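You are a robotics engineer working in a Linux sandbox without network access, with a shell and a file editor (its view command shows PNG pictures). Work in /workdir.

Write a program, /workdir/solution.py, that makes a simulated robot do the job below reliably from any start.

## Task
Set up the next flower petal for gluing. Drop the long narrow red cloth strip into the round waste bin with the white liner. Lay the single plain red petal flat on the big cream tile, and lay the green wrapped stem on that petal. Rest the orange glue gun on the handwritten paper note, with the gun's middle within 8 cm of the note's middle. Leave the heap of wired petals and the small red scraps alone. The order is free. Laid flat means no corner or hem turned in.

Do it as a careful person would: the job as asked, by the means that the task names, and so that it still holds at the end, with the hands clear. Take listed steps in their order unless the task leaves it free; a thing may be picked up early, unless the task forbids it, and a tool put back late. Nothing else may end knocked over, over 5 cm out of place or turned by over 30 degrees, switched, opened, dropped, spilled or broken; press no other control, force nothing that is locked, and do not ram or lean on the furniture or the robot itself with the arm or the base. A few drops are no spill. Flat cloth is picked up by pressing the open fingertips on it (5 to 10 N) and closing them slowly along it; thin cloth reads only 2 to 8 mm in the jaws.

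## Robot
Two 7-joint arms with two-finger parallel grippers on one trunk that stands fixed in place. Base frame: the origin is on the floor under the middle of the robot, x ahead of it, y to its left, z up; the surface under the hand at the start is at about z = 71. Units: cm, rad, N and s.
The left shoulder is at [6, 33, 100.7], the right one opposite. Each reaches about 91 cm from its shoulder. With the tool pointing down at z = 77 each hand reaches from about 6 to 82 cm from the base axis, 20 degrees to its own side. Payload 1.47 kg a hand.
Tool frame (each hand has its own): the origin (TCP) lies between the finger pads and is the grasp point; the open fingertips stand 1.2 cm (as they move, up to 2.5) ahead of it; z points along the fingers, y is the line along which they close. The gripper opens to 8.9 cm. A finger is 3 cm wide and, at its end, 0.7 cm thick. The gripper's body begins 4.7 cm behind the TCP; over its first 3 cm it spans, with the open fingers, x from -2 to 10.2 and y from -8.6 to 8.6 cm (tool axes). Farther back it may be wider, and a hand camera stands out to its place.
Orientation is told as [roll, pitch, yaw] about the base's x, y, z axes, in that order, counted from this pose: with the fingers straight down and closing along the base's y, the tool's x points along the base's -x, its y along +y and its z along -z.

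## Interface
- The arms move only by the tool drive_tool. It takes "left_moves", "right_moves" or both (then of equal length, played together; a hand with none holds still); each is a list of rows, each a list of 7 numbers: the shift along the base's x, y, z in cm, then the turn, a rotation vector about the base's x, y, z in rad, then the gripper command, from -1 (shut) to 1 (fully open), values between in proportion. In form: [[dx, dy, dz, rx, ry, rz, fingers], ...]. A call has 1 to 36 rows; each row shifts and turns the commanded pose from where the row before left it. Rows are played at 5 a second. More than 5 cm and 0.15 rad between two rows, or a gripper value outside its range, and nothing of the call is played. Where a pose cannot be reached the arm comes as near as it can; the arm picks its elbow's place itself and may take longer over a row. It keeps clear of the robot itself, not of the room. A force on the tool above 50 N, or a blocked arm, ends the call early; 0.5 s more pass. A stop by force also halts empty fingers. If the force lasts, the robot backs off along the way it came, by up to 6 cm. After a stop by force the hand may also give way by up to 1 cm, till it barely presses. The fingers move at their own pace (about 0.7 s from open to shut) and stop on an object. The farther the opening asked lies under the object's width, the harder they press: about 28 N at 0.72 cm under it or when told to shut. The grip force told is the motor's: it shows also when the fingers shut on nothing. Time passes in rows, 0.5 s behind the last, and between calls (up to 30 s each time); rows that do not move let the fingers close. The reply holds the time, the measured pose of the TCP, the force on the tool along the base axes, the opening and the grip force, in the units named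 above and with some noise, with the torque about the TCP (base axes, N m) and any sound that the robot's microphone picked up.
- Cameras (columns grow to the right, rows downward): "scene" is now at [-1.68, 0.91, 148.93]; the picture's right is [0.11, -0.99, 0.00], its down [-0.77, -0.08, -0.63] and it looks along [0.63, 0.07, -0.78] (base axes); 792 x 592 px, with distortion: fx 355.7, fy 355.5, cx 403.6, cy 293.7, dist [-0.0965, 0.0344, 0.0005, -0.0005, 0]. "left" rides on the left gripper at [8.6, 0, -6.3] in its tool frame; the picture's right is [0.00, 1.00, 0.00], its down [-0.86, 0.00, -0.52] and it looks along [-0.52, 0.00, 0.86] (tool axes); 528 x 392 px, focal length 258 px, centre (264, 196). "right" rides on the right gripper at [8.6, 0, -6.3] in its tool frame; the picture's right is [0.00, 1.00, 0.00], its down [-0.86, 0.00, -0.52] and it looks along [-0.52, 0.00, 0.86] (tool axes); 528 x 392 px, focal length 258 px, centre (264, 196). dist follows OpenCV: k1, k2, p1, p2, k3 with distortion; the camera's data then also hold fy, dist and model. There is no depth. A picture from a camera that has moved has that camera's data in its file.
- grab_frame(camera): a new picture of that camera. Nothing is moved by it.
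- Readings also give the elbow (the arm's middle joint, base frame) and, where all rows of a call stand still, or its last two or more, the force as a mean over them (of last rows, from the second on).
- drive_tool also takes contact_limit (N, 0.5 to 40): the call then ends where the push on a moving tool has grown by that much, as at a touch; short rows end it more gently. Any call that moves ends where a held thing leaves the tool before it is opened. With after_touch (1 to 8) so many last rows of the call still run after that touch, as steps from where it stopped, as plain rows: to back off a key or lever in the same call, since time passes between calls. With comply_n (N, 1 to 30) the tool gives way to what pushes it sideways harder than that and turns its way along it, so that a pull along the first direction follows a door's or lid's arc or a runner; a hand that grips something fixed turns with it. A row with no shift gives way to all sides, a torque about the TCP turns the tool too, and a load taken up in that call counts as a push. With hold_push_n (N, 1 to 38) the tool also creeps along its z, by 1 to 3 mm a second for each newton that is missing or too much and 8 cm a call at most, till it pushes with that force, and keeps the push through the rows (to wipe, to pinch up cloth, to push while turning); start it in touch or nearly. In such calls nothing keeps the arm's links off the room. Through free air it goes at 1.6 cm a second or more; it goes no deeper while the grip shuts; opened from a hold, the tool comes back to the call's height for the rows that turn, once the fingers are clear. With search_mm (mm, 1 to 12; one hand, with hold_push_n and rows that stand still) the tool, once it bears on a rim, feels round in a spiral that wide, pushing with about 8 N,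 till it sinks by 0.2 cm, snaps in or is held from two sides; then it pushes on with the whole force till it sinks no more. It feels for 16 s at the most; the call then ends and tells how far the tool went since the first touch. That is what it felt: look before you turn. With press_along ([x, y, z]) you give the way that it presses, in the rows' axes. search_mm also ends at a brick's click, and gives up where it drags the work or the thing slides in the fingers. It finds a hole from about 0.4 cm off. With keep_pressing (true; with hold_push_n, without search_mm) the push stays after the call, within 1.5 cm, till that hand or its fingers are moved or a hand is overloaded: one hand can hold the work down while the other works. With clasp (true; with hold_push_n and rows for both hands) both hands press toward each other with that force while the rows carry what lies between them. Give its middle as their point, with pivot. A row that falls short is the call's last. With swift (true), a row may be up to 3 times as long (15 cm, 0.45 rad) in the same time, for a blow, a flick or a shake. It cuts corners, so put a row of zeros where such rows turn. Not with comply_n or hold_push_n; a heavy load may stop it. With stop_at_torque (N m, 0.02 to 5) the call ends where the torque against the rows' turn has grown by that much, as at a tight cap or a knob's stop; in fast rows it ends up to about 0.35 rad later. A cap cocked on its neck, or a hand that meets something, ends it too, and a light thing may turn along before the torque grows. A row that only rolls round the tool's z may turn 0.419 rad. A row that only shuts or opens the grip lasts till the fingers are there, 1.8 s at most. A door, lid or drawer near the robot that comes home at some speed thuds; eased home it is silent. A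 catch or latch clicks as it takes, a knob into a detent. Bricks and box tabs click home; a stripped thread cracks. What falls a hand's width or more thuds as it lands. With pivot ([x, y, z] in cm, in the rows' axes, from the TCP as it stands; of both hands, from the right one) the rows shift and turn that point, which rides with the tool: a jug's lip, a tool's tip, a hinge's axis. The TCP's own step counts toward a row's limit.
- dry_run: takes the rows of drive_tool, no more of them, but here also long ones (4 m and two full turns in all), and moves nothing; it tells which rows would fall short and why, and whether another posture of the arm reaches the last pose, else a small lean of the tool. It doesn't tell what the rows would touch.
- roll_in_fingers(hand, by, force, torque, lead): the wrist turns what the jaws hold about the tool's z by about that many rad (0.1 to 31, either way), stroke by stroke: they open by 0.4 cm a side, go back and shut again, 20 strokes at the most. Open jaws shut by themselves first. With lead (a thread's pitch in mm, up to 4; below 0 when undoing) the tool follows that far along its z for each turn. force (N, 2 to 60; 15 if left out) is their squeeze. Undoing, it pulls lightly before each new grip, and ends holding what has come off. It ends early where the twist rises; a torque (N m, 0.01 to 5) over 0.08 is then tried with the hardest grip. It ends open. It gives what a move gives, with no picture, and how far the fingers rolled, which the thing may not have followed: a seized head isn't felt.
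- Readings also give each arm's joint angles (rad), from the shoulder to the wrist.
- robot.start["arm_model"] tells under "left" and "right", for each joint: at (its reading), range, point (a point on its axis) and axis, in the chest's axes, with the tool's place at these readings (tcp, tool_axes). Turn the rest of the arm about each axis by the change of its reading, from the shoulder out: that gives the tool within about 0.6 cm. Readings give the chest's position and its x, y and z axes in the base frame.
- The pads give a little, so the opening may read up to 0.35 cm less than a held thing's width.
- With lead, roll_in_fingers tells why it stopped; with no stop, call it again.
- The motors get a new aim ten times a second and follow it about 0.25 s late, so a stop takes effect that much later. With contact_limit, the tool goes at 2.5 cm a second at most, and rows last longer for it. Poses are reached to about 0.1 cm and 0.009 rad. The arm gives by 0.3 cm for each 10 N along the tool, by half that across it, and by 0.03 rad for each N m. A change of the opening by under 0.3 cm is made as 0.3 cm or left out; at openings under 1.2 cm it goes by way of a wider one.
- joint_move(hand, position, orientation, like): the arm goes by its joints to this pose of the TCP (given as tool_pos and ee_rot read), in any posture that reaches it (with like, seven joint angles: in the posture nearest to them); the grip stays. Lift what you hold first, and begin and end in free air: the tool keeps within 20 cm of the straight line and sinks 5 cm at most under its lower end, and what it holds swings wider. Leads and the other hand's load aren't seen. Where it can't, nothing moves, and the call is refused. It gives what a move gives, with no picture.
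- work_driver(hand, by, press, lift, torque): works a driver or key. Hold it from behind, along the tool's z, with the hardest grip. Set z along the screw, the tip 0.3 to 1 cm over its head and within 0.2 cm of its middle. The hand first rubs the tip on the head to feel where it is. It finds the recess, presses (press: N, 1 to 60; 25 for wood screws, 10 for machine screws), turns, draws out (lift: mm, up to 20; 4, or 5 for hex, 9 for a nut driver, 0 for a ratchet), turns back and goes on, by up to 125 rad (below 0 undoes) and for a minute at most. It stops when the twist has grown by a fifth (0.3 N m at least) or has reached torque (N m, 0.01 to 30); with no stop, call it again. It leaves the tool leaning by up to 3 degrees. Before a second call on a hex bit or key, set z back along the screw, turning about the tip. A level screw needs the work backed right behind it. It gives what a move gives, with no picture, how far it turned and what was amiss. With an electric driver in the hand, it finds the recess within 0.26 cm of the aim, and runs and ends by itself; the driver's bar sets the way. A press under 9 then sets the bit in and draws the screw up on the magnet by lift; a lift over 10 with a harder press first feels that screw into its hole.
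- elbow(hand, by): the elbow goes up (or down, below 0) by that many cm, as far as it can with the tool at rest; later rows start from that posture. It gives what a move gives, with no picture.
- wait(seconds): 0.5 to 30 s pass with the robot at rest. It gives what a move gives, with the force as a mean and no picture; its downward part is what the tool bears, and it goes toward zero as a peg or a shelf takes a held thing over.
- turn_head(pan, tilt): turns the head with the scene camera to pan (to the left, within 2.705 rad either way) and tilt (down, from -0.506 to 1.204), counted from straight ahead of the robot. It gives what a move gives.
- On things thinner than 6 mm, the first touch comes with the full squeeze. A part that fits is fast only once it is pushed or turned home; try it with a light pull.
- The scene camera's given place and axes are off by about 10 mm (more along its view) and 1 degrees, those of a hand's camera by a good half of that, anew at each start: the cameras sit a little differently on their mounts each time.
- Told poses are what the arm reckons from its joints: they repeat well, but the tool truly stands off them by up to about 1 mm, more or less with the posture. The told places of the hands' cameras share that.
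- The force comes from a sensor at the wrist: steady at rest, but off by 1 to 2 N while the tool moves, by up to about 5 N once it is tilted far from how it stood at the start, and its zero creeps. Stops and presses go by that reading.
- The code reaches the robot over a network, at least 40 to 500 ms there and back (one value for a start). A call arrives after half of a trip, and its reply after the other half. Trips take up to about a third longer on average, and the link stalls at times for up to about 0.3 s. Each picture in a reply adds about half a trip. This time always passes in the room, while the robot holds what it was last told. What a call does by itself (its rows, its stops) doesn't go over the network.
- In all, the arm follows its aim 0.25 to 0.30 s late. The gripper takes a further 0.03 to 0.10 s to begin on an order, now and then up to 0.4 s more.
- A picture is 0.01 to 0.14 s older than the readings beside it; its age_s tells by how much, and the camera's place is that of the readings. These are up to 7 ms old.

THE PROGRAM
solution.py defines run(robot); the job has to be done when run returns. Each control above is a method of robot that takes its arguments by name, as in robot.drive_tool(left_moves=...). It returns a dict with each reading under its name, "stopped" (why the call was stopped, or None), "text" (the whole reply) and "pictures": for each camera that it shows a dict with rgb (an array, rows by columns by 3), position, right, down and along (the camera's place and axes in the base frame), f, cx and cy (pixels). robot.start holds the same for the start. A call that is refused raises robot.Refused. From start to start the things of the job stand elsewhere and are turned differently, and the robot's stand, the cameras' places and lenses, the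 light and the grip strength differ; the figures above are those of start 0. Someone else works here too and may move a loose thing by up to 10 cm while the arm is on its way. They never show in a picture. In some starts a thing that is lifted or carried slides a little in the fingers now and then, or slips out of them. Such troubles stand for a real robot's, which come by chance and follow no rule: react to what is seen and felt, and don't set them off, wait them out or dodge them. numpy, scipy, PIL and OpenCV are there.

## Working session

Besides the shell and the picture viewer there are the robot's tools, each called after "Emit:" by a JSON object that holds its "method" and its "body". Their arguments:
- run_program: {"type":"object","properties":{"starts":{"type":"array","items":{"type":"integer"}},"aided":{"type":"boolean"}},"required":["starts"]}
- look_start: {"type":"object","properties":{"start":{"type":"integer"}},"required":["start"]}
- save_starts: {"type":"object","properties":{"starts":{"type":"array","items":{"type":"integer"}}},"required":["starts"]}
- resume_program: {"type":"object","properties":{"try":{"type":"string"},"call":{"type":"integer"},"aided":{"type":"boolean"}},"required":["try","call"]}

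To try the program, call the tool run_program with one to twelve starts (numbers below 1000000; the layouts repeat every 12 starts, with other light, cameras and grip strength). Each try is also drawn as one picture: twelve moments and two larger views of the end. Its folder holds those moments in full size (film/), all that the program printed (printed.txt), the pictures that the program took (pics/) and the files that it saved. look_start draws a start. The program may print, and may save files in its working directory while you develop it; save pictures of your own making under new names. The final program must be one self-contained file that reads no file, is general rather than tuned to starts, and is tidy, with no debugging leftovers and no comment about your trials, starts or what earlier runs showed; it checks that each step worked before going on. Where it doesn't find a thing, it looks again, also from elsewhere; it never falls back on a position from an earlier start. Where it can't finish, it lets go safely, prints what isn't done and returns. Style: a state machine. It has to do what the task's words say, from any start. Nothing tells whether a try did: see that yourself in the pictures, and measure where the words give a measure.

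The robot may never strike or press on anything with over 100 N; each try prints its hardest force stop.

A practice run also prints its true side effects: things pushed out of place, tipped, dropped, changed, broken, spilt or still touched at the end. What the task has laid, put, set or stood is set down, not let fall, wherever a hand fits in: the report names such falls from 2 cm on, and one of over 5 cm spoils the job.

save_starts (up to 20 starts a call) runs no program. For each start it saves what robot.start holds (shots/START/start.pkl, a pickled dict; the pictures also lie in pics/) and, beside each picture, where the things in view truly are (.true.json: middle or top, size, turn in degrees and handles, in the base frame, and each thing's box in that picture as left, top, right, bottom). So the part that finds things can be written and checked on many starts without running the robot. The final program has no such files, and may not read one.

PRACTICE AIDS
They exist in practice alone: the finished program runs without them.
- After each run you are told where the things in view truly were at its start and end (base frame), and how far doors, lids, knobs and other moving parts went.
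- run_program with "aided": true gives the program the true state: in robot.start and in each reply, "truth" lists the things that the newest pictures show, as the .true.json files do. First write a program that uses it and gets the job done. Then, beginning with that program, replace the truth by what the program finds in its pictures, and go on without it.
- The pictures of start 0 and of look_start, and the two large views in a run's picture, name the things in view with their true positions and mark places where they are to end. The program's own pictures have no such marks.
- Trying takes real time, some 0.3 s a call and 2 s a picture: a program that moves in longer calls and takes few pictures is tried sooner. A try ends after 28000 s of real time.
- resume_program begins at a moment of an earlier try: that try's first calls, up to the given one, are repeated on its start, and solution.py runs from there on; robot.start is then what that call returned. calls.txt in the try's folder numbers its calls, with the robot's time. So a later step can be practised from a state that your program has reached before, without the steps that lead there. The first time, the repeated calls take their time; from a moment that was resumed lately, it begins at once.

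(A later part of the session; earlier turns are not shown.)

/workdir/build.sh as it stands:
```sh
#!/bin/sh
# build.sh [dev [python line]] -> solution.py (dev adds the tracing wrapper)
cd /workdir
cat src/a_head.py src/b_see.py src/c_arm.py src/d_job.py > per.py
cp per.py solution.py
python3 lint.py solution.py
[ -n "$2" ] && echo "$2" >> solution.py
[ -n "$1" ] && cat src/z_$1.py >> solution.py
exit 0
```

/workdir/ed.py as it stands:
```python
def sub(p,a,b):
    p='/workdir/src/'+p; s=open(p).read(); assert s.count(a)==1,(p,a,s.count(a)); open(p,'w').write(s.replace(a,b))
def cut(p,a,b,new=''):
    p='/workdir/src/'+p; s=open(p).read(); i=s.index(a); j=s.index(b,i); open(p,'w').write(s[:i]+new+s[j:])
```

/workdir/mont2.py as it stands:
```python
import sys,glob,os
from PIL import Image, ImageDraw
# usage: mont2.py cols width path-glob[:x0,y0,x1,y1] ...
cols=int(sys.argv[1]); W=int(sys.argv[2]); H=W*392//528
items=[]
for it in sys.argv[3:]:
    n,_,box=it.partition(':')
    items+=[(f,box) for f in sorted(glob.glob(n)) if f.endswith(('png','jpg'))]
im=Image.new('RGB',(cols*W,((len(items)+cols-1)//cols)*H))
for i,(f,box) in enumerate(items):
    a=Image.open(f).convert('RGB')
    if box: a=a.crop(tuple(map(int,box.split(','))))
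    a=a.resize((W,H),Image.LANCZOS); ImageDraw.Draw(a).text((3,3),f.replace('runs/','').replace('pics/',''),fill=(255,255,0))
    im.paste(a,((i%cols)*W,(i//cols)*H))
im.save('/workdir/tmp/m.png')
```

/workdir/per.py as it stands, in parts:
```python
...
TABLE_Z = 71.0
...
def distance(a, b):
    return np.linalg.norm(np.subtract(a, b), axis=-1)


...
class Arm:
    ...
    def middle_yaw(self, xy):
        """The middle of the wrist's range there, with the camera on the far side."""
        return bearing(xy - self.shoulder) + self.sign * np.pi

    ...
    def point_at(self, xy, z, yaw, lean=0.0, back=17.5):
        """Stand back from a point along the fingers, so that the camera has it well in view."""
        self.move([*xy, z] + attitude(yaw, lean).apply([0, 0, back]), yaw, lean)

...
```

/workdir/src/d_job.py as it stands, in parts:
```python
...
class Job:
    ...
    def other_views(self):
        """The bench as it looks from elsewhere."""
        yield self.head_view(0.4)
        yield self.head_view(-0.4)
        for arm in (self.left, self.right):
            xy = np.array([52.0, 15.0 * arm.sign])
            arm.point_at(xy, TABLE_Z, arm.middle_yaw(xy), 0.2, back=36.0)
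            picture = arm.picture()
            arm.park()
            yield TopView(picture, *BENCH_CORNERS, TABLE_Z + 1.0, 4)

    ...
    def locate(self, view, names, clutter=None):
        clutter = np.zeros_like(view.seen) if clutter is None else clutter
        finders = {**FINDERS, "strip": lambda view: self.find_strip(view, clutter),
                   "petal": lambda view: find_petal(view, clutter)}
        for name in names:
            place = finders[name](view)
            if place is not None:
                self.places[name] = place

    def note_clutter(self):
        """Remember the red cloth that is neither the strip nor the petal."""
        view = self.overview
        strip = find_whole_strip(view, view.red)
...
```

```bash
cd /workdir && cat src/d_job.py | tail -n +331
```

```text
        self.locate(self.overview, [*FINDERS, "strip"], self.clutter)
        self.note_clutter()
        wanted = {name for step in STEPS if step not in self.done for name in NEEDS[step]}
        views = self.other_views()
        while wanted - set(self.places) and (view := next(views, None)):
            self.locate(view, wanted - set(self.places))
        if self.strip_let_go and "strip" not in self.places:
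            self.done.add("strip")              # let go over the bin, and nowhere else to be seen
        self.reopen_disturbed()
        return self.choose

    def reopen_disturbed(self):
        """Take steps up again whose result no longer holds."""
        gun, note, tile, petal, stem = map(self.places.get,
                                           ("gun", "note", "tile", "petal", "stem"))
        if gun and note and distance(gun.xy, note.xy) > 7.5:
            self.done.discard("gun")
        if petal and tile and tile_margin(tile, petal.to_base(PETAL.outline)).min() < -1.5:
            self.done -= {"petal", "stem"}
        if stem and petal and distance(stem.xy, petal.xy) > 6.0:
            self.done.discard("stem")

    def stem_in_the_way(self):
        """Whether the stem lies on the tile or on the petal before the petal is laid."""
        if "stem" not in self.places:
            return False
        axis = self.places["stem"].to_base(STEM_AXIS)
        return (tile_margin(self.places["tile"], axis).max() > 2.0
                or distance(axis, self.places["petal"].xy).min() < 7.0)

    def choose(self):
        first_states = {"strip": self.take_strip, "petal": self.take_petal,
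                        "stem": self.take_stem, "gun": self.take_gun}
        for step, state in first_states.items():
            if step in self.done or self.attempts[step] >= ATTEMPTS_PER_STEP:
                continue
            if step == "stem" and "petal" not in self.done:
                continue
            if all(name in self.places for name in NEEDS[step]):
                self.attempts[step] += 1
                return self.take_stem if step == "petal" and self.stem_in_the_way() else state
        return self.finish

    def recover(self):
        self.left.put_back()
        self.right.put_back()
        return self.survey

    def finish(self):
        for arm in (self.left, self.right):
            try:
                arm.put_back()
            except (Setback, self.robot.Refused) as trouble:
                print(f"The {arm.side} hand could not get clear: {trouble}")
        for step, words in STEPS.items():
            print(f"{'Done' if step in self.done else 'NOT DONE'}: {words}")

    # ------------------------------------------------------------ the strip

    def take_strip(self):
        self.strip_let_go = False
        if self.right.range_to(self.places["strip"].xy) > LEANING_REACH + 2:
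            return self.fetch_strip_nearer
        self.goal, self.goal_view = self.aim_twice(self.right, "bin", self.places["bin"].xy, TILE_Z)
        if not self.pinch_strip(self.right):
            return self.fetch_strip_nearer
        return self.drop_strip

    def pinch_strip(self, arm):
        """Pinch the strip and lift it; tells whether it was in this arm's reach."""
        near = self.places["strip"]
        z = self.surface_z(near.xy)
        arm.opening = 3.5
        arm.point_at(near.xy, z, *arm.stance(near))
        view = arm.look(near.xy, z)
        grips = [grip_on_strip(patch, arm.shoulder) for patch in narrow_patches(view, view.red)]
        grip = min(grips, key=lambda place: distance(place.xy, near.xy), default=None)
        if grip is None or distance(grip.xy, near.xy) > 7:
            raise Setback("the strip is not where it was")
        if arm.range_to(grip.xy) > LEANING_REACH:
            return False
        yaw, lean = arm.stance(grip)
        arm.point_at(grip.xy, z, yaw, lean, back=7.0)
        self.confirm(arm, "strip", "red", grip.xy, view)
        arm.pinch(grip.xy, z, yaw, lean)
        arm.check_load("strip")
        arm.move(arm.position + (*4 * np.sin(lean) * heading(yaw), 13), pace=1.5)
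        arm.check_load("strip")
        return True

    def fetch_strip_nearer(self):
        """The left hand lays the strip on the tile's corner that the right hand reaches best."""
        arm = self.left
        self.right.park()
        if "tile" not in self.places or not self.pinch_strip(arm):
            raise Setback("neither hand reaches the strip")
        spot = Place(self.places["tile"].xy - (12.0, 10.0), 0.0)
        arm.move([*spot.xy + (6.0, 0.0), CLEAR_Z], lean=0.4, pace=2.0)
        arm.move([*spot.xy, TILE_Z + 4.5], *arm.stance(spot), pace=1.0)
        arm.set_down(TILE_Z + 1.0)
        arm.rise_to(CLEAR_Z)
        return self.survey

    def drop_strip(self):
        arm, middle = self.right, self.goal.xy
        if arm.position[1] > middle[1] + 25:    # go round the scraps, not over them
            arm.move([middle[0] - 12, middle[1] + 22, CLEAR_Z], lean=0.0, pace=2.0)
        yaw = arm.middle_yaw(middle)
        over = middle + 1.5 * heading(yaw)      # the long end hangs out under the camera
        arm.move([*over, CLEAR_Z], yaw, 0.0, pace=2.0)
        arm.check_load("strip")
        arm.move([*over, TILE_Z + 4.0], pace=1.5)
        arm.check_load("strip")
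        arm.work_fingers([5.0] * 6)
        arm.taken_at = None
        self.strip_let_go = True
        arm.rise_to(CLEAR_Z)
        return self.check_strip

    def check_strip(self):
        """There is more red in the bin than before, and none hangs over its rim."""
        arm, middle, before = self.right, self.goal.xy, self.goal_view
        arm.point_at(middle, TILE_Z, arm.middle_yaw(middle) - np.pi / 2)
        after = before.renewed(arm.picture())
        radius = distance(after.grid, middle)
        fresh = after.coloured & ~before.grown(before.coloured, 0.4) & before.seen
        on_rim = fresh & after.red & (np.abs(radius - LINER_RADIUS) < 1.5)
        if after.area(fresh & (radius < BIN_MOUTH_RADIUS)) < 0.5 or after.area(on_rim) > 1.0:
            raise Setback("the strip is not seen to lie in the bin")
        self.done.add("strip")
        return self.survey

    # ------------------------------------------------------------ the petal

    def take_petal(self):
        arm, near = self.left, self.places["petal"].xy
        z = self.surface_z(near)
        arm.opening = FULL_OPENING
        front = self.places["tile"].xy - (11.0, 0.0)
        arm.point_at(front, TILE_Z, arm.middle_yaw(front), 0.3, back=27.0)
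        tile = self.identify(arm.look(front, TILE_Z, radius=33), "tile", self.places["tile"].xy)
        overview = self.overview
        self.goal = plan_petal(arm, tile, self.room_around(overview.cord(), "tile", tile))
        arm.opening = 3.0
        look = self.aim_twice if arm.range_to(near) < UPRIGHT_REACH - 5 else self.aim
        petal, view = look(arm, "petal", near, z)
        grip = plan_petal_grip(arm, view, petal, self.misses)
        yaw, lean = arm.stance(grip, UPRIGHT_REACH + 1)
        arm.point_at(grip.xy, z, yaw, lean, back=15.0)
        arm.point_at(grip.xy, z, yaw, lean, back=6.5)
        self.confirm(arm, "petal", "red", grip.xy, view)
        self.misses.append(grip.xy)
        arm.pinch(grip.xy, z, yaw, lean)
        arm.check_load("petal")
        self.misses.clear()
        spot = self.goal.to_base(petal.to_own(grip.xy))
        yaw += self.goal.turn - petal.turn
        self.release = Place(spot, arm.middle_yaw(spot) + wrapped(yaw - arm.middle_yaw(spot)))
        return self.lay_petal

    def lay_petal(self):
        """Bring the petal down on a slant, so that it is drawn out as it meets the tile."""
        arm, spot, yaw = self.left, self.release.xy, self.release.turn
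        high = TILE_Z + 11.0
        arm.move([*arm.position[:2], high], pace=1.5)
        arm.check_load("petal")
        arm.move([*spot + 4.0 * heading(arm.middle_yaw(spot)), high], yaw, 0.0, pace=2.5)
        arm.check_load("petal")
        arm.move([*spot, TILE_Z + 3.6], pace=1.0)
        arm.check_load("petal")
        arm.set_down(TILE_Z + 1.5)
        return self.smooth_petal

    def smooth_petal(self):
        """Spread the fingertips over what is left of the fold."""
        arm = self.left
        for xy, opening in ((self.release.xy, 2.5), (self.goal.xy, 1.3)):
            arm.stroke_outward(xy, TILE_Z, opening)
        arm.rise_to(CLEAR_Z - 3, pace=1.5)
        return self.check_petal

    def inspect_petal(self, near):
        """Look at the petal on the tile; if it does not lie well, its step is open again."""
        self.left.opening = FULL_OPENING
        petal, view = self.aim(self.left, "petal", near, TILE_Z)
        fault = petal_fault(view, petal)
        if fault:
            self.done -= {"petal", "stem"}
            raise Setback(fault)
        return petal, view

    def check_petal(self):
        self.inspect_petal(self.goal.xy)
        self.done.add("petal")
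        return self.survey

    # ------------------------------------------------------------ the stem

    def take_stem(self):
        """Take the stem, to lay it on the petal or, before that is laid, out of the way."""
        arm, near = self.left, self.places["stem"].xy
        if "petal" in self.done:
            self.goal, self.goal_view = self.inspect_petal(self.places["petal"].xy)
        else:
            self.goal = plan_stem_aside(self.overview, self.places["tile"])
        z = self.surface_z(near)
        arm.opening = STEM_WIDTH + 2.0
        stem, view = self.aim(arm, "stem", near, z + STEM_WIDTH / 2)
        grip, covered_end = plan_stem_grip(arm, view, stem, self.misses)
        yaw, lean = arm.stance(grip, UPRIGHT_REACH + 1)
        arm.point_at(grip.xy, z, yaw, lean, back=15.0)
        arm.point_at(grip.xy, z, yaw, lean, back=7.5)
        self.confirm(arm, "stem", "green", grip.xy, view)
        self.misses.append(grip.xy)
        arm.grasp(grip.xy, self.surface_z(grip.xy), STEM_WIDTH)
        arm.check_load("stem")
        self.misses.clear()
        if covered_end is not None:
            arm.shed_cord(covered_end)
        self.release = plan_release(arm, stem, Place(grip.xy, yaw), self.goal)
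        return self.lay_stem

    def lay_stem(self):
        arm = self.left
        grip_height = TIP_CLEARANCE + fingertip_lead(STEM_WIDTH)
        high = TILE_Z + grip_height + 2.3
        arm.rise_to(high, pace=0.8)
        arm.check_load("stem")
        arm.move([*self.release.xy, high], self.release.turn, pace=1.5, contact_limit=12)
        arm.check_load("stem")
        if "petal" in self.done:
            self.confirm(arm, "petal", "red", self.goal.xy, self.goal_view)
        arm.set_down(self.surface_z(self.goal.xy) + grip_height - 0.6)
        arm.rise_to(CLEAR_Z - 3)
        return self.check_stem if "petal" in self.done else self.survey

    def check_stem(self):
        petal, view = self.inspect_petal(self.goal.xy)
        stem = find_stem(view.raised(STEM_WIDTH / 2))
        if stem is None or distance(stem.xy, petal.xy) > 4.5:
            raise Setback("the stem does not lie on the petal")
        self.done.add("stem")
        return self.survey

    # ------------------------------------------------------------ the glue gun

    def room_for_gun(self, note):
        overview = self.overview
        behind = overview.grid[..., 0] > self.places["note"].xy[0]
        blocked = behind & overview.coloured & ~overview.grown(overview.orange, 2) | overview.green
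        if "bin" in self.places:
            blocked |= distance(overview.grid, self.places["bin"].xy) < BIN_RADIUS
        return self.room_around(overview.opened(blocked, 0.5), "note", note)

    def view_note(self, near):
        """The note, the gun if it lies there, and the view that shows them."""
        self.right.opening = FULL_OPENING
        note, view = self.aim(self.right, "note", near, TABLE_Z)
        gun = find_gun(view.raised(GUN_THICKNESS / 2))
        return note, gun if gun and distance(gun.xy, note.xy) < 6.5 else None, view

    def take_gun(self):
        arm = self.right
        note, gun, view = self.view_note(self.places["note"].xy)
        home = self.note_home or note
        if gun and has_strayed(note, home):
            return self.return_note
        arm.opening = HANDLE_WIDTH + 2.6
        near = self.places["gun"].xy
        z = self.surface_z(near) + GUN_THICKNESS / 2
        gun, view = self.aim_twice(arm, "gun", near, z)
        rest = plan_gun(arm, gun, note, home, self.room_for_gun(note))
        grip, swing = gun.to_base(GUN_GRIP), wrapped(rest.turn - gun.turn)
        halfway = (grip + rest.to_base(GUN_GRIP)) / 2
        yaw = arm.yaw_across(halfway, gun.turn + np.pi / 2 + swing / 2) - swing / 2
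        self.goal = note
        self.release = Place(rest.to_base(GUN_GRIP), yaw + swing)
        arm.point_at(grip, z, yaw, back=15.0)
        arm.point_at(grip, z, yaw, back=6.5)
        self.confirm(arm, "gun", "orange", grip, view)
        arm.grasp(grip, self.surface_z(grip), HANDLE_WIDTH)
        arm.check_load("gun")
        self.note_home = home
        return self.rest_gun

    def rest_gun(self):
        """Carry the gun low, so that its cord does not sweep the bench."""
        arm = self.right
        high = arm.position[2] + 3.3
        arm.rise_to(high, pace=0.8)
        arm.check_load("gun")
        arm.move([*self.release.xy, high], self.release.turn, 0.0, pace=1.5, contact_limit=12)
        arm.check_load("gun")
        arm.set_down(TABLE_Z + fingertip_lead(HANDLE_WIDTH) - 0.1)
        arm.rise_to(CLEAR_Z)
        return self.check_gun

    def return_note(self):
        """The cord may drag the note away; slide it home with the gun riding on it."""
        arm = self.right
        note, gun, view = self.view_note(self.places["note"].xy)
        if gun is None:
            raise Setback("the gun is no longer on the note")
        self.goal = plan_return(arm, gun, note, self.note_home, self.room_for_gun(note))
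        start, arm.opening = plan_press(arm, view, gun, note, self.goal)
        end = carried_along(start, note, self.goal)
        offset = arm.yaw_across(start.xy, (start.turn + end.turn) / 2) - (start.turn + end.turn) / 2
        start, end = (place._replace(turn=place.turn + offset) for place in (start, end))
        arm.point_at(start.xy, TABLE_Z, start.turn, back=15.0)
        arm.slide_sheet(start, end)
        arm.rise_to(CLEAR_Z)
        return self.check_gun

    def check_gun(self):
        self.robot.wait(seconds=2.0)            # the cord may still pull the gun round
        note, gun, _ = self.view_note(self.goal.xy)
        if gun is None:
            raise Setback("the gun is not near the note's middle")
        if gun.to_base(GUN_STICK)[:, 0].min() < PLATFORM_X + 0.8:
            raise Setback("the glue stick is too near the robot")
        if has_strayed(note, self.note_home, 3.5, 0.35):
            raise Setback("the note has been dragged out of place")
        self.done.add("gun")
        return self.survey


def run(robot):
    Job(robot).run()
```

```bash
cd /workdir && ls runs/025_start6/pics | head -12; sed -n 1,12p runs/025_start6/log.txt | cut -c1-200; cat src/z_dev.py | head -120
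```

```text
000_left.json
000_left.png
000_right.json
000_right.png
000_scene.json
000_scene.png
005_scene.json
005_scene.png
008_scene.json
008_scene.png
010_scene.json
010_scene.png
[  4   6.1] locate True []
[  6  11.6] locate True []
[  8  13.3] locate True []
[ 11  18.6] locate False ['gun=[45.2, -10.3] -16 m0.75 err[0.2, 0.8]', 'stem=[38.2, 9.6] 26 m0.84 err[-0.1, 0.8]']
[ 14  25.1] locate False ['gun=[45.2, -10.3] -16 m0.75 err[0.2, 0.8]', 'stem=[38.2, 9.6] 26 m0.84 err[-0.1, 0.8]']
[ 14  25.1] survey [] note:0.86 tile:0.89 petal:0.93 strip:1.00 gun:0.75 stem:0.84
[ 16  28.1] plan_petal [75.2, 31.6] turn90 margin11.5
[ 18  31.6] sight petal=[41.4, 30.2] -0 m0.96 err[0.5, 0.2]
[ 20  33.8] sight petal=[41.4, 30.2] 0 m0.94 err[0.5, 0.2]
[ 23  40.2] sight petal=[39.7, 30.1] -0 m0.94 err[-1.2, 0.1]
[ 23  40.2] aim_twice petal=[40.5, 30.2] -0 m0.94 err[-0.4, 0.2] shift[-0.15, 0.83, 0.0]
[ 23  40.2] plan_petal_grip [3.5, -0.0]


# ---- development tracing (not part of the final program)
_LOG = open("log.txt", "w")
_TRUTH = {}
_NAMES = {"gun": "hot glue gun", "note": "handwritten note", "bin": "waste bin", "tile": "work tile", "petal": "plain petal", "stem": "wrapped flower stem", "strip": "cloth strip"}
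_T = [0, 0]
def _log(*a):
    print(f"[{_T[1]:3d} {_T[0]:5.1f}]", *a, file=_LOG, flush=True)
def _r(x, n=1):
    return np.round(np.asarray(x, float), n).tolist()
class _Spy:
    def __init__(s, r):
        s._r = r; s.start = r.start; s.Refused = r.Refused
    def __getattr__(s, n):
        f = getattr(s._r, n)
        def call(**k):
            r = _maybe_slip(f, k) if n == "drive_tool" else f(**k); _T[1] += 1; _T[0] = r.get("time", _T[0])
            for t in r.get("truth") or []:
                old = _TRUTH.get(t["name"])
                if old and t["name"] in _NAMES.values() and distance(_c(old), _c(t)) > 1.0:
                    _log("   truth", t["name"], _r(_c(old)), "->", _r(_c(t)), t.get("yaw") if "yaw" in t else _ct(t), t.get("tilt"), t.get("lies_open"), t.get("top_z"))
                _TRUTH[t["name"]] = t
            if r.get("stopped") and k.get("contact_limit") != 3:
                _log("   STOP", r["stopped"][:150])
            return r
        return call
_LOAD = {}
_SLIP_AT = {}
def _maybe_slip(f, k):
    arm, name = _LOAD.get("arm"), _LOAD.get("name")
    key = arm and f"{arm.side}_moves"
    if arm is None or arm.taken_at is None or key not in k or "hold_push_n" in k or name not in _SLIP_AT:
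        return f(**k)
    for i, row in enumerate(k[key]):
        _SLIP_AT[name] -= np.linalg.norm(row[:3])
        if _SLIP_AT[name] < 0:
            del _SLIP_AT[name]
            f(**{**k, key: k[key][:i + 1]})
            f(**{key: [[0] * 6 + [grip_command(arm.gap + 1.6)]] * 4})
            r = dict(f(**{key: [[0] * 6 + [-1]] * 3})); r["stopped"] = f"emulated slip of {name} at {r[arm.side + '_tool_pos']}"
            return r
    return f(**k)
def _ct(t):
    c = np.array(t["own_corners"]); return round(np.degrees(bearing(c[3] + c[2] - c[0] - c[1])))
def _c(t):
    return np.array(t.get("centre", t.get("top")))
def _cmp(name, p):
    t = _TRUTH.get(_NAMES[name])
    if p is None: return f"{name}=None"
    return f"{name}={_r(p.xy)} {np.degrees(p.turn):.0f} m{p.match:.2f}" + (f" err{_r(p.xy - _c(t)[:2])}" if t else "")
def _wrap(owner, name, show):
    f = owner[name] if isinstance(owner, dict) else getattr(owner, name)
    def g(*a, **k):
        r = f(*a, **k); _log(name, show(r, *a)); return r
    g.__name__ = name
    owner.__setitem__(name, g) if isinstance(owner, dict) else setattr(owner, name, g)
_arm = lambda a: f"{a.side} p{_r(a.position)} yaw{a.yaw:.2f} lean{a.lean:.2f} gap{a.gap} gf{a.reading('grasp_force')} F{_r(a.reading('contact_force'))}"
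_wrap(Job, "survey", lambda r, j: str(sorted(j.done)) + " " + " ".join(f"{n}:{p.match:.2f}" for n, p in j.places.items()))
_wrap(Job, "sight", lambda r, j, arm, name, *a: _cmp(name, r[0]))
_wrap(Job, "aim_twice", lambda r, j, arm, name, *a: _cmp(name, r[0]) + f" shift{_r(arm.camera_shift, 2)}")
_wrap(globals(), "changed_share", lambda r, *a: f"{r:.3f}")
for _n in ("plan_gun", "plan_return"): _wrap(globals(), _n, lambda r, a, g, n, h, room: f"stray{_r(n.xy - h.xy)} {np.degrees(wrapped(n.turn - h.turn, np.pi)):.0f} {_r(r.xy)} off{_r(r.xy - n.xy)} swing{np.degrees(r.turn - g.turn):.0f} tip{_r(r.to_base(GUN_STICK[0]))}")
_wrap(globals(), "plan_petal", lambda r, a, t, room: f"{_r(r.xy)} turn{np.degrees(r.turn):.0f} margin{tile_margin(t, r.xy):.1f}")
_wrap(globals(), "plan_stem_grip", lambda r, a, v, s, m: f"along{_r(s.to_own(r[0].xy)[0])} end{r[1]}")
_wrap(globals(), "plan_petal_grip", lambda r, a, v, p, m: f"{_r(p.to_own(r.xy))}")
def _pf(r, view, petal):
    o = view.polygon(petal.to_base(PETAL.outline)); free = view.seen & ~view.grown(view.green, 1.0); d = view.depth_in(o); t = _TRUTH.get("plain petal", {})
    return f"{r} missing{[_r(view.area(free & ~view.red & (d > x))) for x in (.3, .5, .8)]} red{view.area(view.red & view.grown(o, 1)):.0f} true open {t.get('lies_open')} top {t.get('top_z')}"
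_wrap(globals(), "petal_fault", _pf)
_wrap(globals(), "plan_press", lambda r, a, v, g, n, goal: f"{_r(r[0].xy - n.xy)} {np.degrees(r[0].turn):.0f} w{r[1]}")
for _n in ("shed_cord", "slide_sheet", "pinch", "grasp", "feel_down_to", "check_load"):
    _wrap(Arm, _n, lambda r, a, *x: f"{r} " + _arm(a))
_wrap(Arm, "check_load", lambda r, a, name: _LOAD.update(arm=a, name=name) or "") if globals().get("_SLIPS") else None
_wrap(Arm, "move", lambda r, a, *x: _arm(a)) if globals().get("_MOVES") else None
if globals().get("_BLIND"):
    _loc = Job.locate
    def _locate(job, view, names, clutter=None):
        head = view.picture.get("dist") is not None
        _loc(job, view, [n for n in names if not (head and n in _BLIND)], clutter); _log("locate", head, [_cmp(n, p) for n, p in job.places.items() if n in _BLIND])
    Job.locate = _locate
if globals().get("_FETCH"):
    _ts = Job.take_strip
    Job.take_strip = lambda job: job.fetch_strip_nearer if job.attempts["strip"] == 1 else _ts(job)
def run(robot):
    job = Job(_Spy(robot))
    for _s in globals().get("_SKIP", ()):
        job.attempts[_s] = 99; NEEDS[_s] = ()
    _rng = np.random.default_rng(int(robot.start["pictures"]["scene"]["rgb"].sum()) + globals().get("_SEED", 0))
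    _SLIP_AT.update({n: _rng.uniform(*span) for n, span in globals().get("_SLIPS", {}).items()})
    job.done |= set(globals().get("_DONE", ()))
    if globals().get("_HOME"):
        job.note_home = Place(np.array(_HOME[:2]), np.radians(_HOME[2]))
    for _a in (job.left, job.right):
        _a.yaw = _a.sign * 3.14 + wrapped(_a.yaw - _a.sign * 3.14) if robot.start["time"] > 1 else _a.yaw
    job.run()
```

```bash
cd /workdir && ls runs/025_start6/pics | grep png | head -12; python3 mont2.py 2 700 runs/025_start6/pics/005_scene.png $(ls runs/025_start6/pics/01[0-9]_left.png | head -1) $(ls runs/025_start6/pics/01[0-9]_right.png | head -1)
```

```text
000_left.png
000_right.png
000_scene.png
005_scene.png
008_scene.png
010_scene.png
012_left.png
016_right.png
020_left.png
023_left.png
025_left.png
029_left.png
```

View /workdir/tmp/m.png

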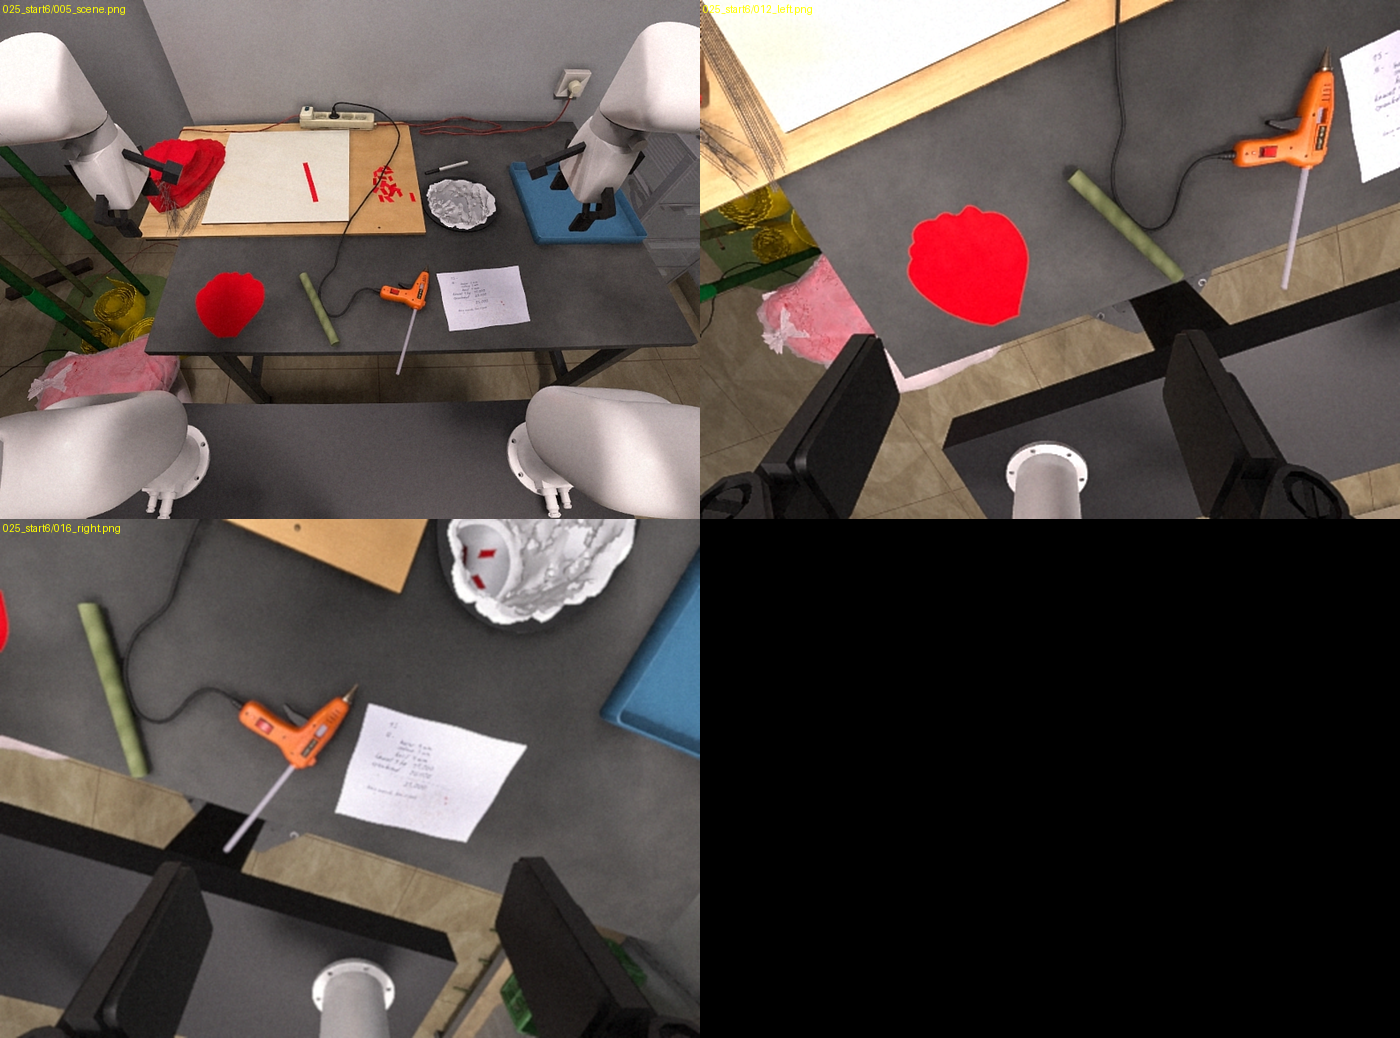

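```bash
cd /workdir && python3 - <<'E'
from ed import sub
sub('d_job.py','''            xy = np.array([52.0, 15.0 * arm.sign])
            arm.point_at(xy, TABLE_Z, arm.middle_yaw(xy), 0.2, back=36.0)
''','''            xy = np.array([74.0, 18.0 * arm.sign])
            arm.point_at(xy, TABLE_Z, arm.middle_yaw(xy), 0.55, back=40.0)
''')
sub('d_job.py','''            if place is not None:
                self.places[name] = place
''','''            if place is not None:
                self.places[name] = place
        alike = [name for name in ("bin", "note") if name in self.places]
        if len(alike) == 2 and distance(self.places["bin"].xy, self.places["note"].xy) < 10:
            del self.places[min(alike, key=lambda name: self.places[name].match)]
''')
E
./build.sh dev '_BLIND=("stem","gun","bin","tile","strip"); _SLIPS={"strip":(8,55),"petal":(6,48),"stem":(8,40),"gun":(4,14)}; _SEED=1'
```

```text
unused local contour in __init__
unused globals []
unused methods []
long lines []
```

Emit:
{"method": "run_program", "body": {"starts": [6,3], "aided": true}}

```text
start 6: the program ran to its end; ended at 874 s after 458 calls; force stops 0; side effects: none; picture: runs/026_start6/film.png
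truly, at the start (base frame, cm): cloth strip middle [79.1, 13.2, 72.9], its own corners [[87.2, 16.2, 72.9], [70.6, 11.8, 72.8], [71.0, 10.4, 72.7], [87.6, 14.7, 72.8]], 100% lying open; waste bin middle [71.2, -29.2, 61.8], turned -90.0 degrees; plain petal middle [40.9, 30.0, 71.2], its own corners [[34.2, 34.7, 71.0], [31.7, 27.0, 71.0], [45.8, 23.3, 71.0], [48.0, 34.8, 71.0]], 100% lying open; work tile top [83.8, 22.0, 72.7], turned -90.0 degrees; wrapped flower stem middle [38.3, 8.8, 72.0], turned -155.0 degrees; hot glue gun middle [45.0, -11.1, 72.3], turned -19.0 degrees; handwritten note middle [41.0, -30.0, 71.0], its own corners [[32.4, -20.5, 71.0], [34.4, -39.5, 71.0], [49.7, -40.6, 71.0], [47.7, -19.5, 71.0]], 100% lying open; glue gun switch middle [41.3, -8.6, 73.7], turned to 12.0 degrees (shut -12.0, open 12.0); glue gun trigger middle [43.4, -11.9, 72.3], turned to -0.0 degrees (shut 0.0, open 22.0); glue stick in the gun middle [30.3, -10.8, 72.3], slid to 0.0 (shut 0.0, open 9.0); stem wire middle [70.3, 43.2, 72.1], turned -4.0 degrees; stem wire middle [70.0, 44.1, 72.1], turned -5.0 degrees; stem wire middle [70.3, 43.8, 72.1], turned -5.0 degrees; stem wire middle [69.0, 45.6, 72.1], turned -7.0 degrees; stem wire middle [71.1, 43.5, 72.1], turned -4.0 degrees; stem wire middle [68.9, 45.9, 72.1], turned -7.0 degrees
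truly, at the end (base frame, cm): cloth strip middle [66.0, 4.7, 73.3], its own corners [[74.0, 6.8, 74.2], [58.0, 5.8, 73.0], [58.3, 5.6, 71.5], [74.0, 6.7, 72.7]], 52% lying open; waste bin middle [71.2, -29.2, 61.8], turned -90.0 degrees; plain petal middle [74.3, 31.3, 73.0], its own corners [[70.0, 24.4, 72.7], [77.8, 22.3, 72.7], [80.7, 36.7, 73.5], [69.2, 38.2, 73.2]], 100% lying open; work tile top [83.8, 22.0, 72.7], turned -90.0 degrees; wrapped flower stem middle [72.8, 30.5, 73.8], turned 94.0 degrees; hot glue gun middle [45.0, -11.1, 72.3], turned -19.0 degrees; handwritten note middle [41.0, -30.0, 71.0], its own corners [[32.4, -20.5, 71.0], [34.4, -39.5, 71.0], [49.7, -40.6, 71.0], [47.7, -19.5, 71.0]], 100% lying open; glue gun trigger middle [43.4, -11.9, 72.3], turned to -0.0 degrees (shut 0.0, open 22.0); glue gun switch middle [41.3, -8.6, 73.7], turned to 12.0 degrees (shut -12.0, open 12.0); stem wire middle [68.9, 45.9, 72.1], turned -7.0 degrees; stem wire middle [69.0, 45.6, 72.1], turned -7.0 degrees; glue stick in the gun middle [30.3, -10.8, 72.3], slid to 0.0 (shut 0.0, open 9.0); stem wire middle [69.2, 46.2, 72.1], turned -7.0 degrees; stem wire middle [70.0, 44.1, 72.1], turned -5.0 degrees; stem wire middle [70.3, 43.2, 72.1], turned -4.0 degrees; stem wire middle [70.3, 43.8, 72.1], turned -5.0 degrees
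truly, parts that move: glue gun switch turns from -12 (shut) to 12 (open) degrees: 12 at the start, 12 to 12 on the way, 12 at the end; glue gun trigger turns from 0 (shut) to 22 (open) degrees: -0 at the start, -0 to -0 on the way, -0 at the end; glue stick in the gun slides from 0 (shut) to 90 (open) mm: 0 at the start, 0 to 0 on the way, 0 at the end
Setback in drop_strip: the right hand did not arrive (emulated slip of strip at [67.57, 5.02, 87.75])
Setback in take_strip: the strip is not where it was
Setback in take_strip: the strip is not where it was
Setback in take_strip: the strip is not where it was
Setback in take_strip: the strip is not where it was
Setback in take_strip: the strip is not where it was
Setback in take_strip: the strip is not where it was
Setback in take_strip: the strip is not where it was
Setback in lay_petal: the left hand did not arrive (emulated slip of petal at [74.79, 34.97, 77.2])
Setback in lay_stem: the left hand did not arrive (emulated slip of stem at [53.66, 17.63, 77.98])
Setback in check_stem: the petal is not wholly on the tile
NOT DONE: drop the strip into the bin
Done: lay the petal flat on the tile
Done: lay the stem on the petal
NOT DONE: rest the glue gun on the note

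start 3: the program ran to its end; ended at 533 s after 278 calls; force stops 0; side effects: none; picture: runs/026_start3/film.png
truly, at the start (base frame, cm): cloth strip middle [69.1, 8.2, 72.9], its own corners [[77.2, 11.2, 72.9], [60.6, 6.8, 72.8], [61.0, 5.4, 72.7], [77.6, 9.7, 72.8]], 100% lying open; waste bin middle [61.2, -34.2, 61.8], turned -90.0 degrees; plain petal middle [30.9, 25.0, 71.2], its own corners [[24.2, 29.7, 71.0], [21.7, 22.0, 71.0], [35.8, 18.3, 71.0], [38.0, 29.8, 71.0]], 100% lying open; work tile top [73.8, 17.0, 72.7], turned -90.0 degrees; wrapped flower stem middle [24.0, -12.1, 72.0], turned 64.0 degrees; hot glue gun middle [41.2, -6.8, 72.3], turned -109.0 degrees; handwritten note middle [31.0, -35.0, 71.0], its own corners [[22.4, -25.5, 71.0], [24.4, -44.5, 71.0], [39.7, -45.6, 71.0], [37.7, -24.5, 71.0]], 100% lying open; cloth offcut middle [62.9, -20.9, 72.1], its own corners [[61.1, -21.7, 72.0], [64.6, -21.2, 72.0], [64.7, -20.1, 72.0], [61.2, -20.5, 72.0]], 100% lying open; glue gun cord middle [65.5, -11.1, 73.9]; cloth offcut middle [64.3, -17.4, 72.1], its own corners [[63.6, -18.3, 72.0], [65.9, -17.5, 72.1], [65.0, -16.5, 72.1], [62.8, -17.4, 72.0]], 100% lying open; cloth offcut middle [62.2, -14.2, 72.1], its own corners [[61.1, -15.8, 72.0], [63.4, -14.2, 72.1], [63.3, -12.7, 72.0], [61.0, -14.3, 72.0]], 100% lying open; cloth offcut middle [64.3, -15.1, 72.1], its own corners [[63.1, -15.4, 72.1], [65.6, -16.5, 72.2], [65.5, -14.9, 72.2], [63.0, -13.7, 72.0]], 100% lying open; cloth offcut middle [66.0, -16.6, 72.1], its own corners [[66.1, -17.9, 72.0], [67.2, -15.6, 72.1], [65.9, -15.3, 72.1], [64.8, -17.6, 72.0]], 100% lying open; cloth offcut middle [65.8, -15.1, 72.2], its own corners [[64.5, -15.7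, 72.2], [66.7, -15.7, 72.2], [67.2, -14.5, 72.2], [65.0, -14.5, 72.2]], 100% lying open; cloth offcut middle [62.5, -12.1, 72.1], its own corners [[61.0, -12.9, 72.0], [63.8, -12.5, 72.1], [63.9, -11.2, 72.0], [61.1, -11.7, 72.0]], 100% lying open; cloth offcut middle [65.2, -13.0, 72.1], its own corners [[64.0, -14.3, 72.0], [66.7, -13.0, 72.0], [66.4, -11.7, 72.0], [63.7, -13.0, 72.0]], 100% lying open
truly, at the end (base frame, cm): cloth strip middle [59.3, -36.5, 52.6], its own corners [[67.3, -37.7, 52.4], [54.1, -35.3, 56.0], [54.2, -33.9, 55.4], [67.3, -36.2, 52.4]], 91% lying open; waste bin middle [61.2, -34.2, 61.8], turned -90.0 degrees; plain petal middle [65.2, 24.0, 73.3], its own corners [[59.8, 29.8, 73.1], [55.7, 23.0, 72.9], [69.1, 17.2, 72.8], [73.0, 26.0, 72.7]], 97% lying open; work tile top [73.8, 17.0, 72.7], turned -90.0 degrees; wrapped flower stem middle [24.0, -12.1, 72.0], turned 64.0 degrees; hot glue gun middle [41.7, -6.7, 72.3], turned -101.0 degrees; handwritten note middle [31.0, -35.0, 71.0], its own corners [[22.4, -25.5, 71.0], [24.4, -44.5, 71.0], [39.7, -45.6, 71.0], [37.7, -24.5, 71.0]], 100% lying open; stem wire middle [58.9, 40.9, 72.1], turned -7.0 degrees; stem wire middle [59.0, 40.6, 72.1], turned -7.0 degrees; stem wire middle [59.2, 41.2, 72.1], turned -7.0 degrees; stem wire middle [60.0, 39.1, 72.1], turned -5.0 degrees; stem wire middle [60.0, 40.3, 72.1], turned -7.0 degrees; stem wire middle [60.0, 40.0, 72.1], turned -6.0 degrees; stem wire middle [60.3, 38.8, 72.1], turned -5.0 degrees; stem wire middle [60.3, 38.2, 72.1], turned -4.0 degrees; stem wire middle [60.6, 39.4, 72.1], turned -6.0 degrees
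truly, parts that move: glue stick in the gun slides from 0 (shut) to 90 (open) mm: 0 at the start, 0 to 0 on the way, 0 at the end; glue gun switch turns from -12 (shut) to 12 (open) degrees: 12 at the start, 12 to 12 on the way, 12 at the end; glue gun trigger turns from 0 (shut) to 22 (open) degrees: -0 at the start, -0 to -0 on the way, -0 at the end
Setback in drop_strip: the right hand did not arrive (emulated slip of strip at [53.66, -6.11, 87.94])
Setback in take_strip: the right hand did not arrive (stopped in row 4 (right hand): the force on the tool changed by as much as was asked; the commanded pose now lies on the row's line, as far along as the tool got)
Setback in take_strip: the fingers do not hold the strip alone (gap 0.0 cm)
Setback in lay_petal: the left hand did not arrive (emulated slip of petal at [67.6, 23.73, 83.73])
Setback in take_stem: the stem is not where it was
Setback in take_stem: the stem is not where it was
Setback in take_stem: the stem is not where it was
Setback in take_stem: the stem is not where it was
Setback in take_stem: the stem is not where it was
Setback in take_stem: the stem is not where it was
Setback in take_stem: the stem is not where it was
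Done: drop the strip into the bin
NOT DONE: lay the petal flat on the tile
NOT DONE: lay the stem on the petal
NOT DONE: rest the glue gun on the note
```

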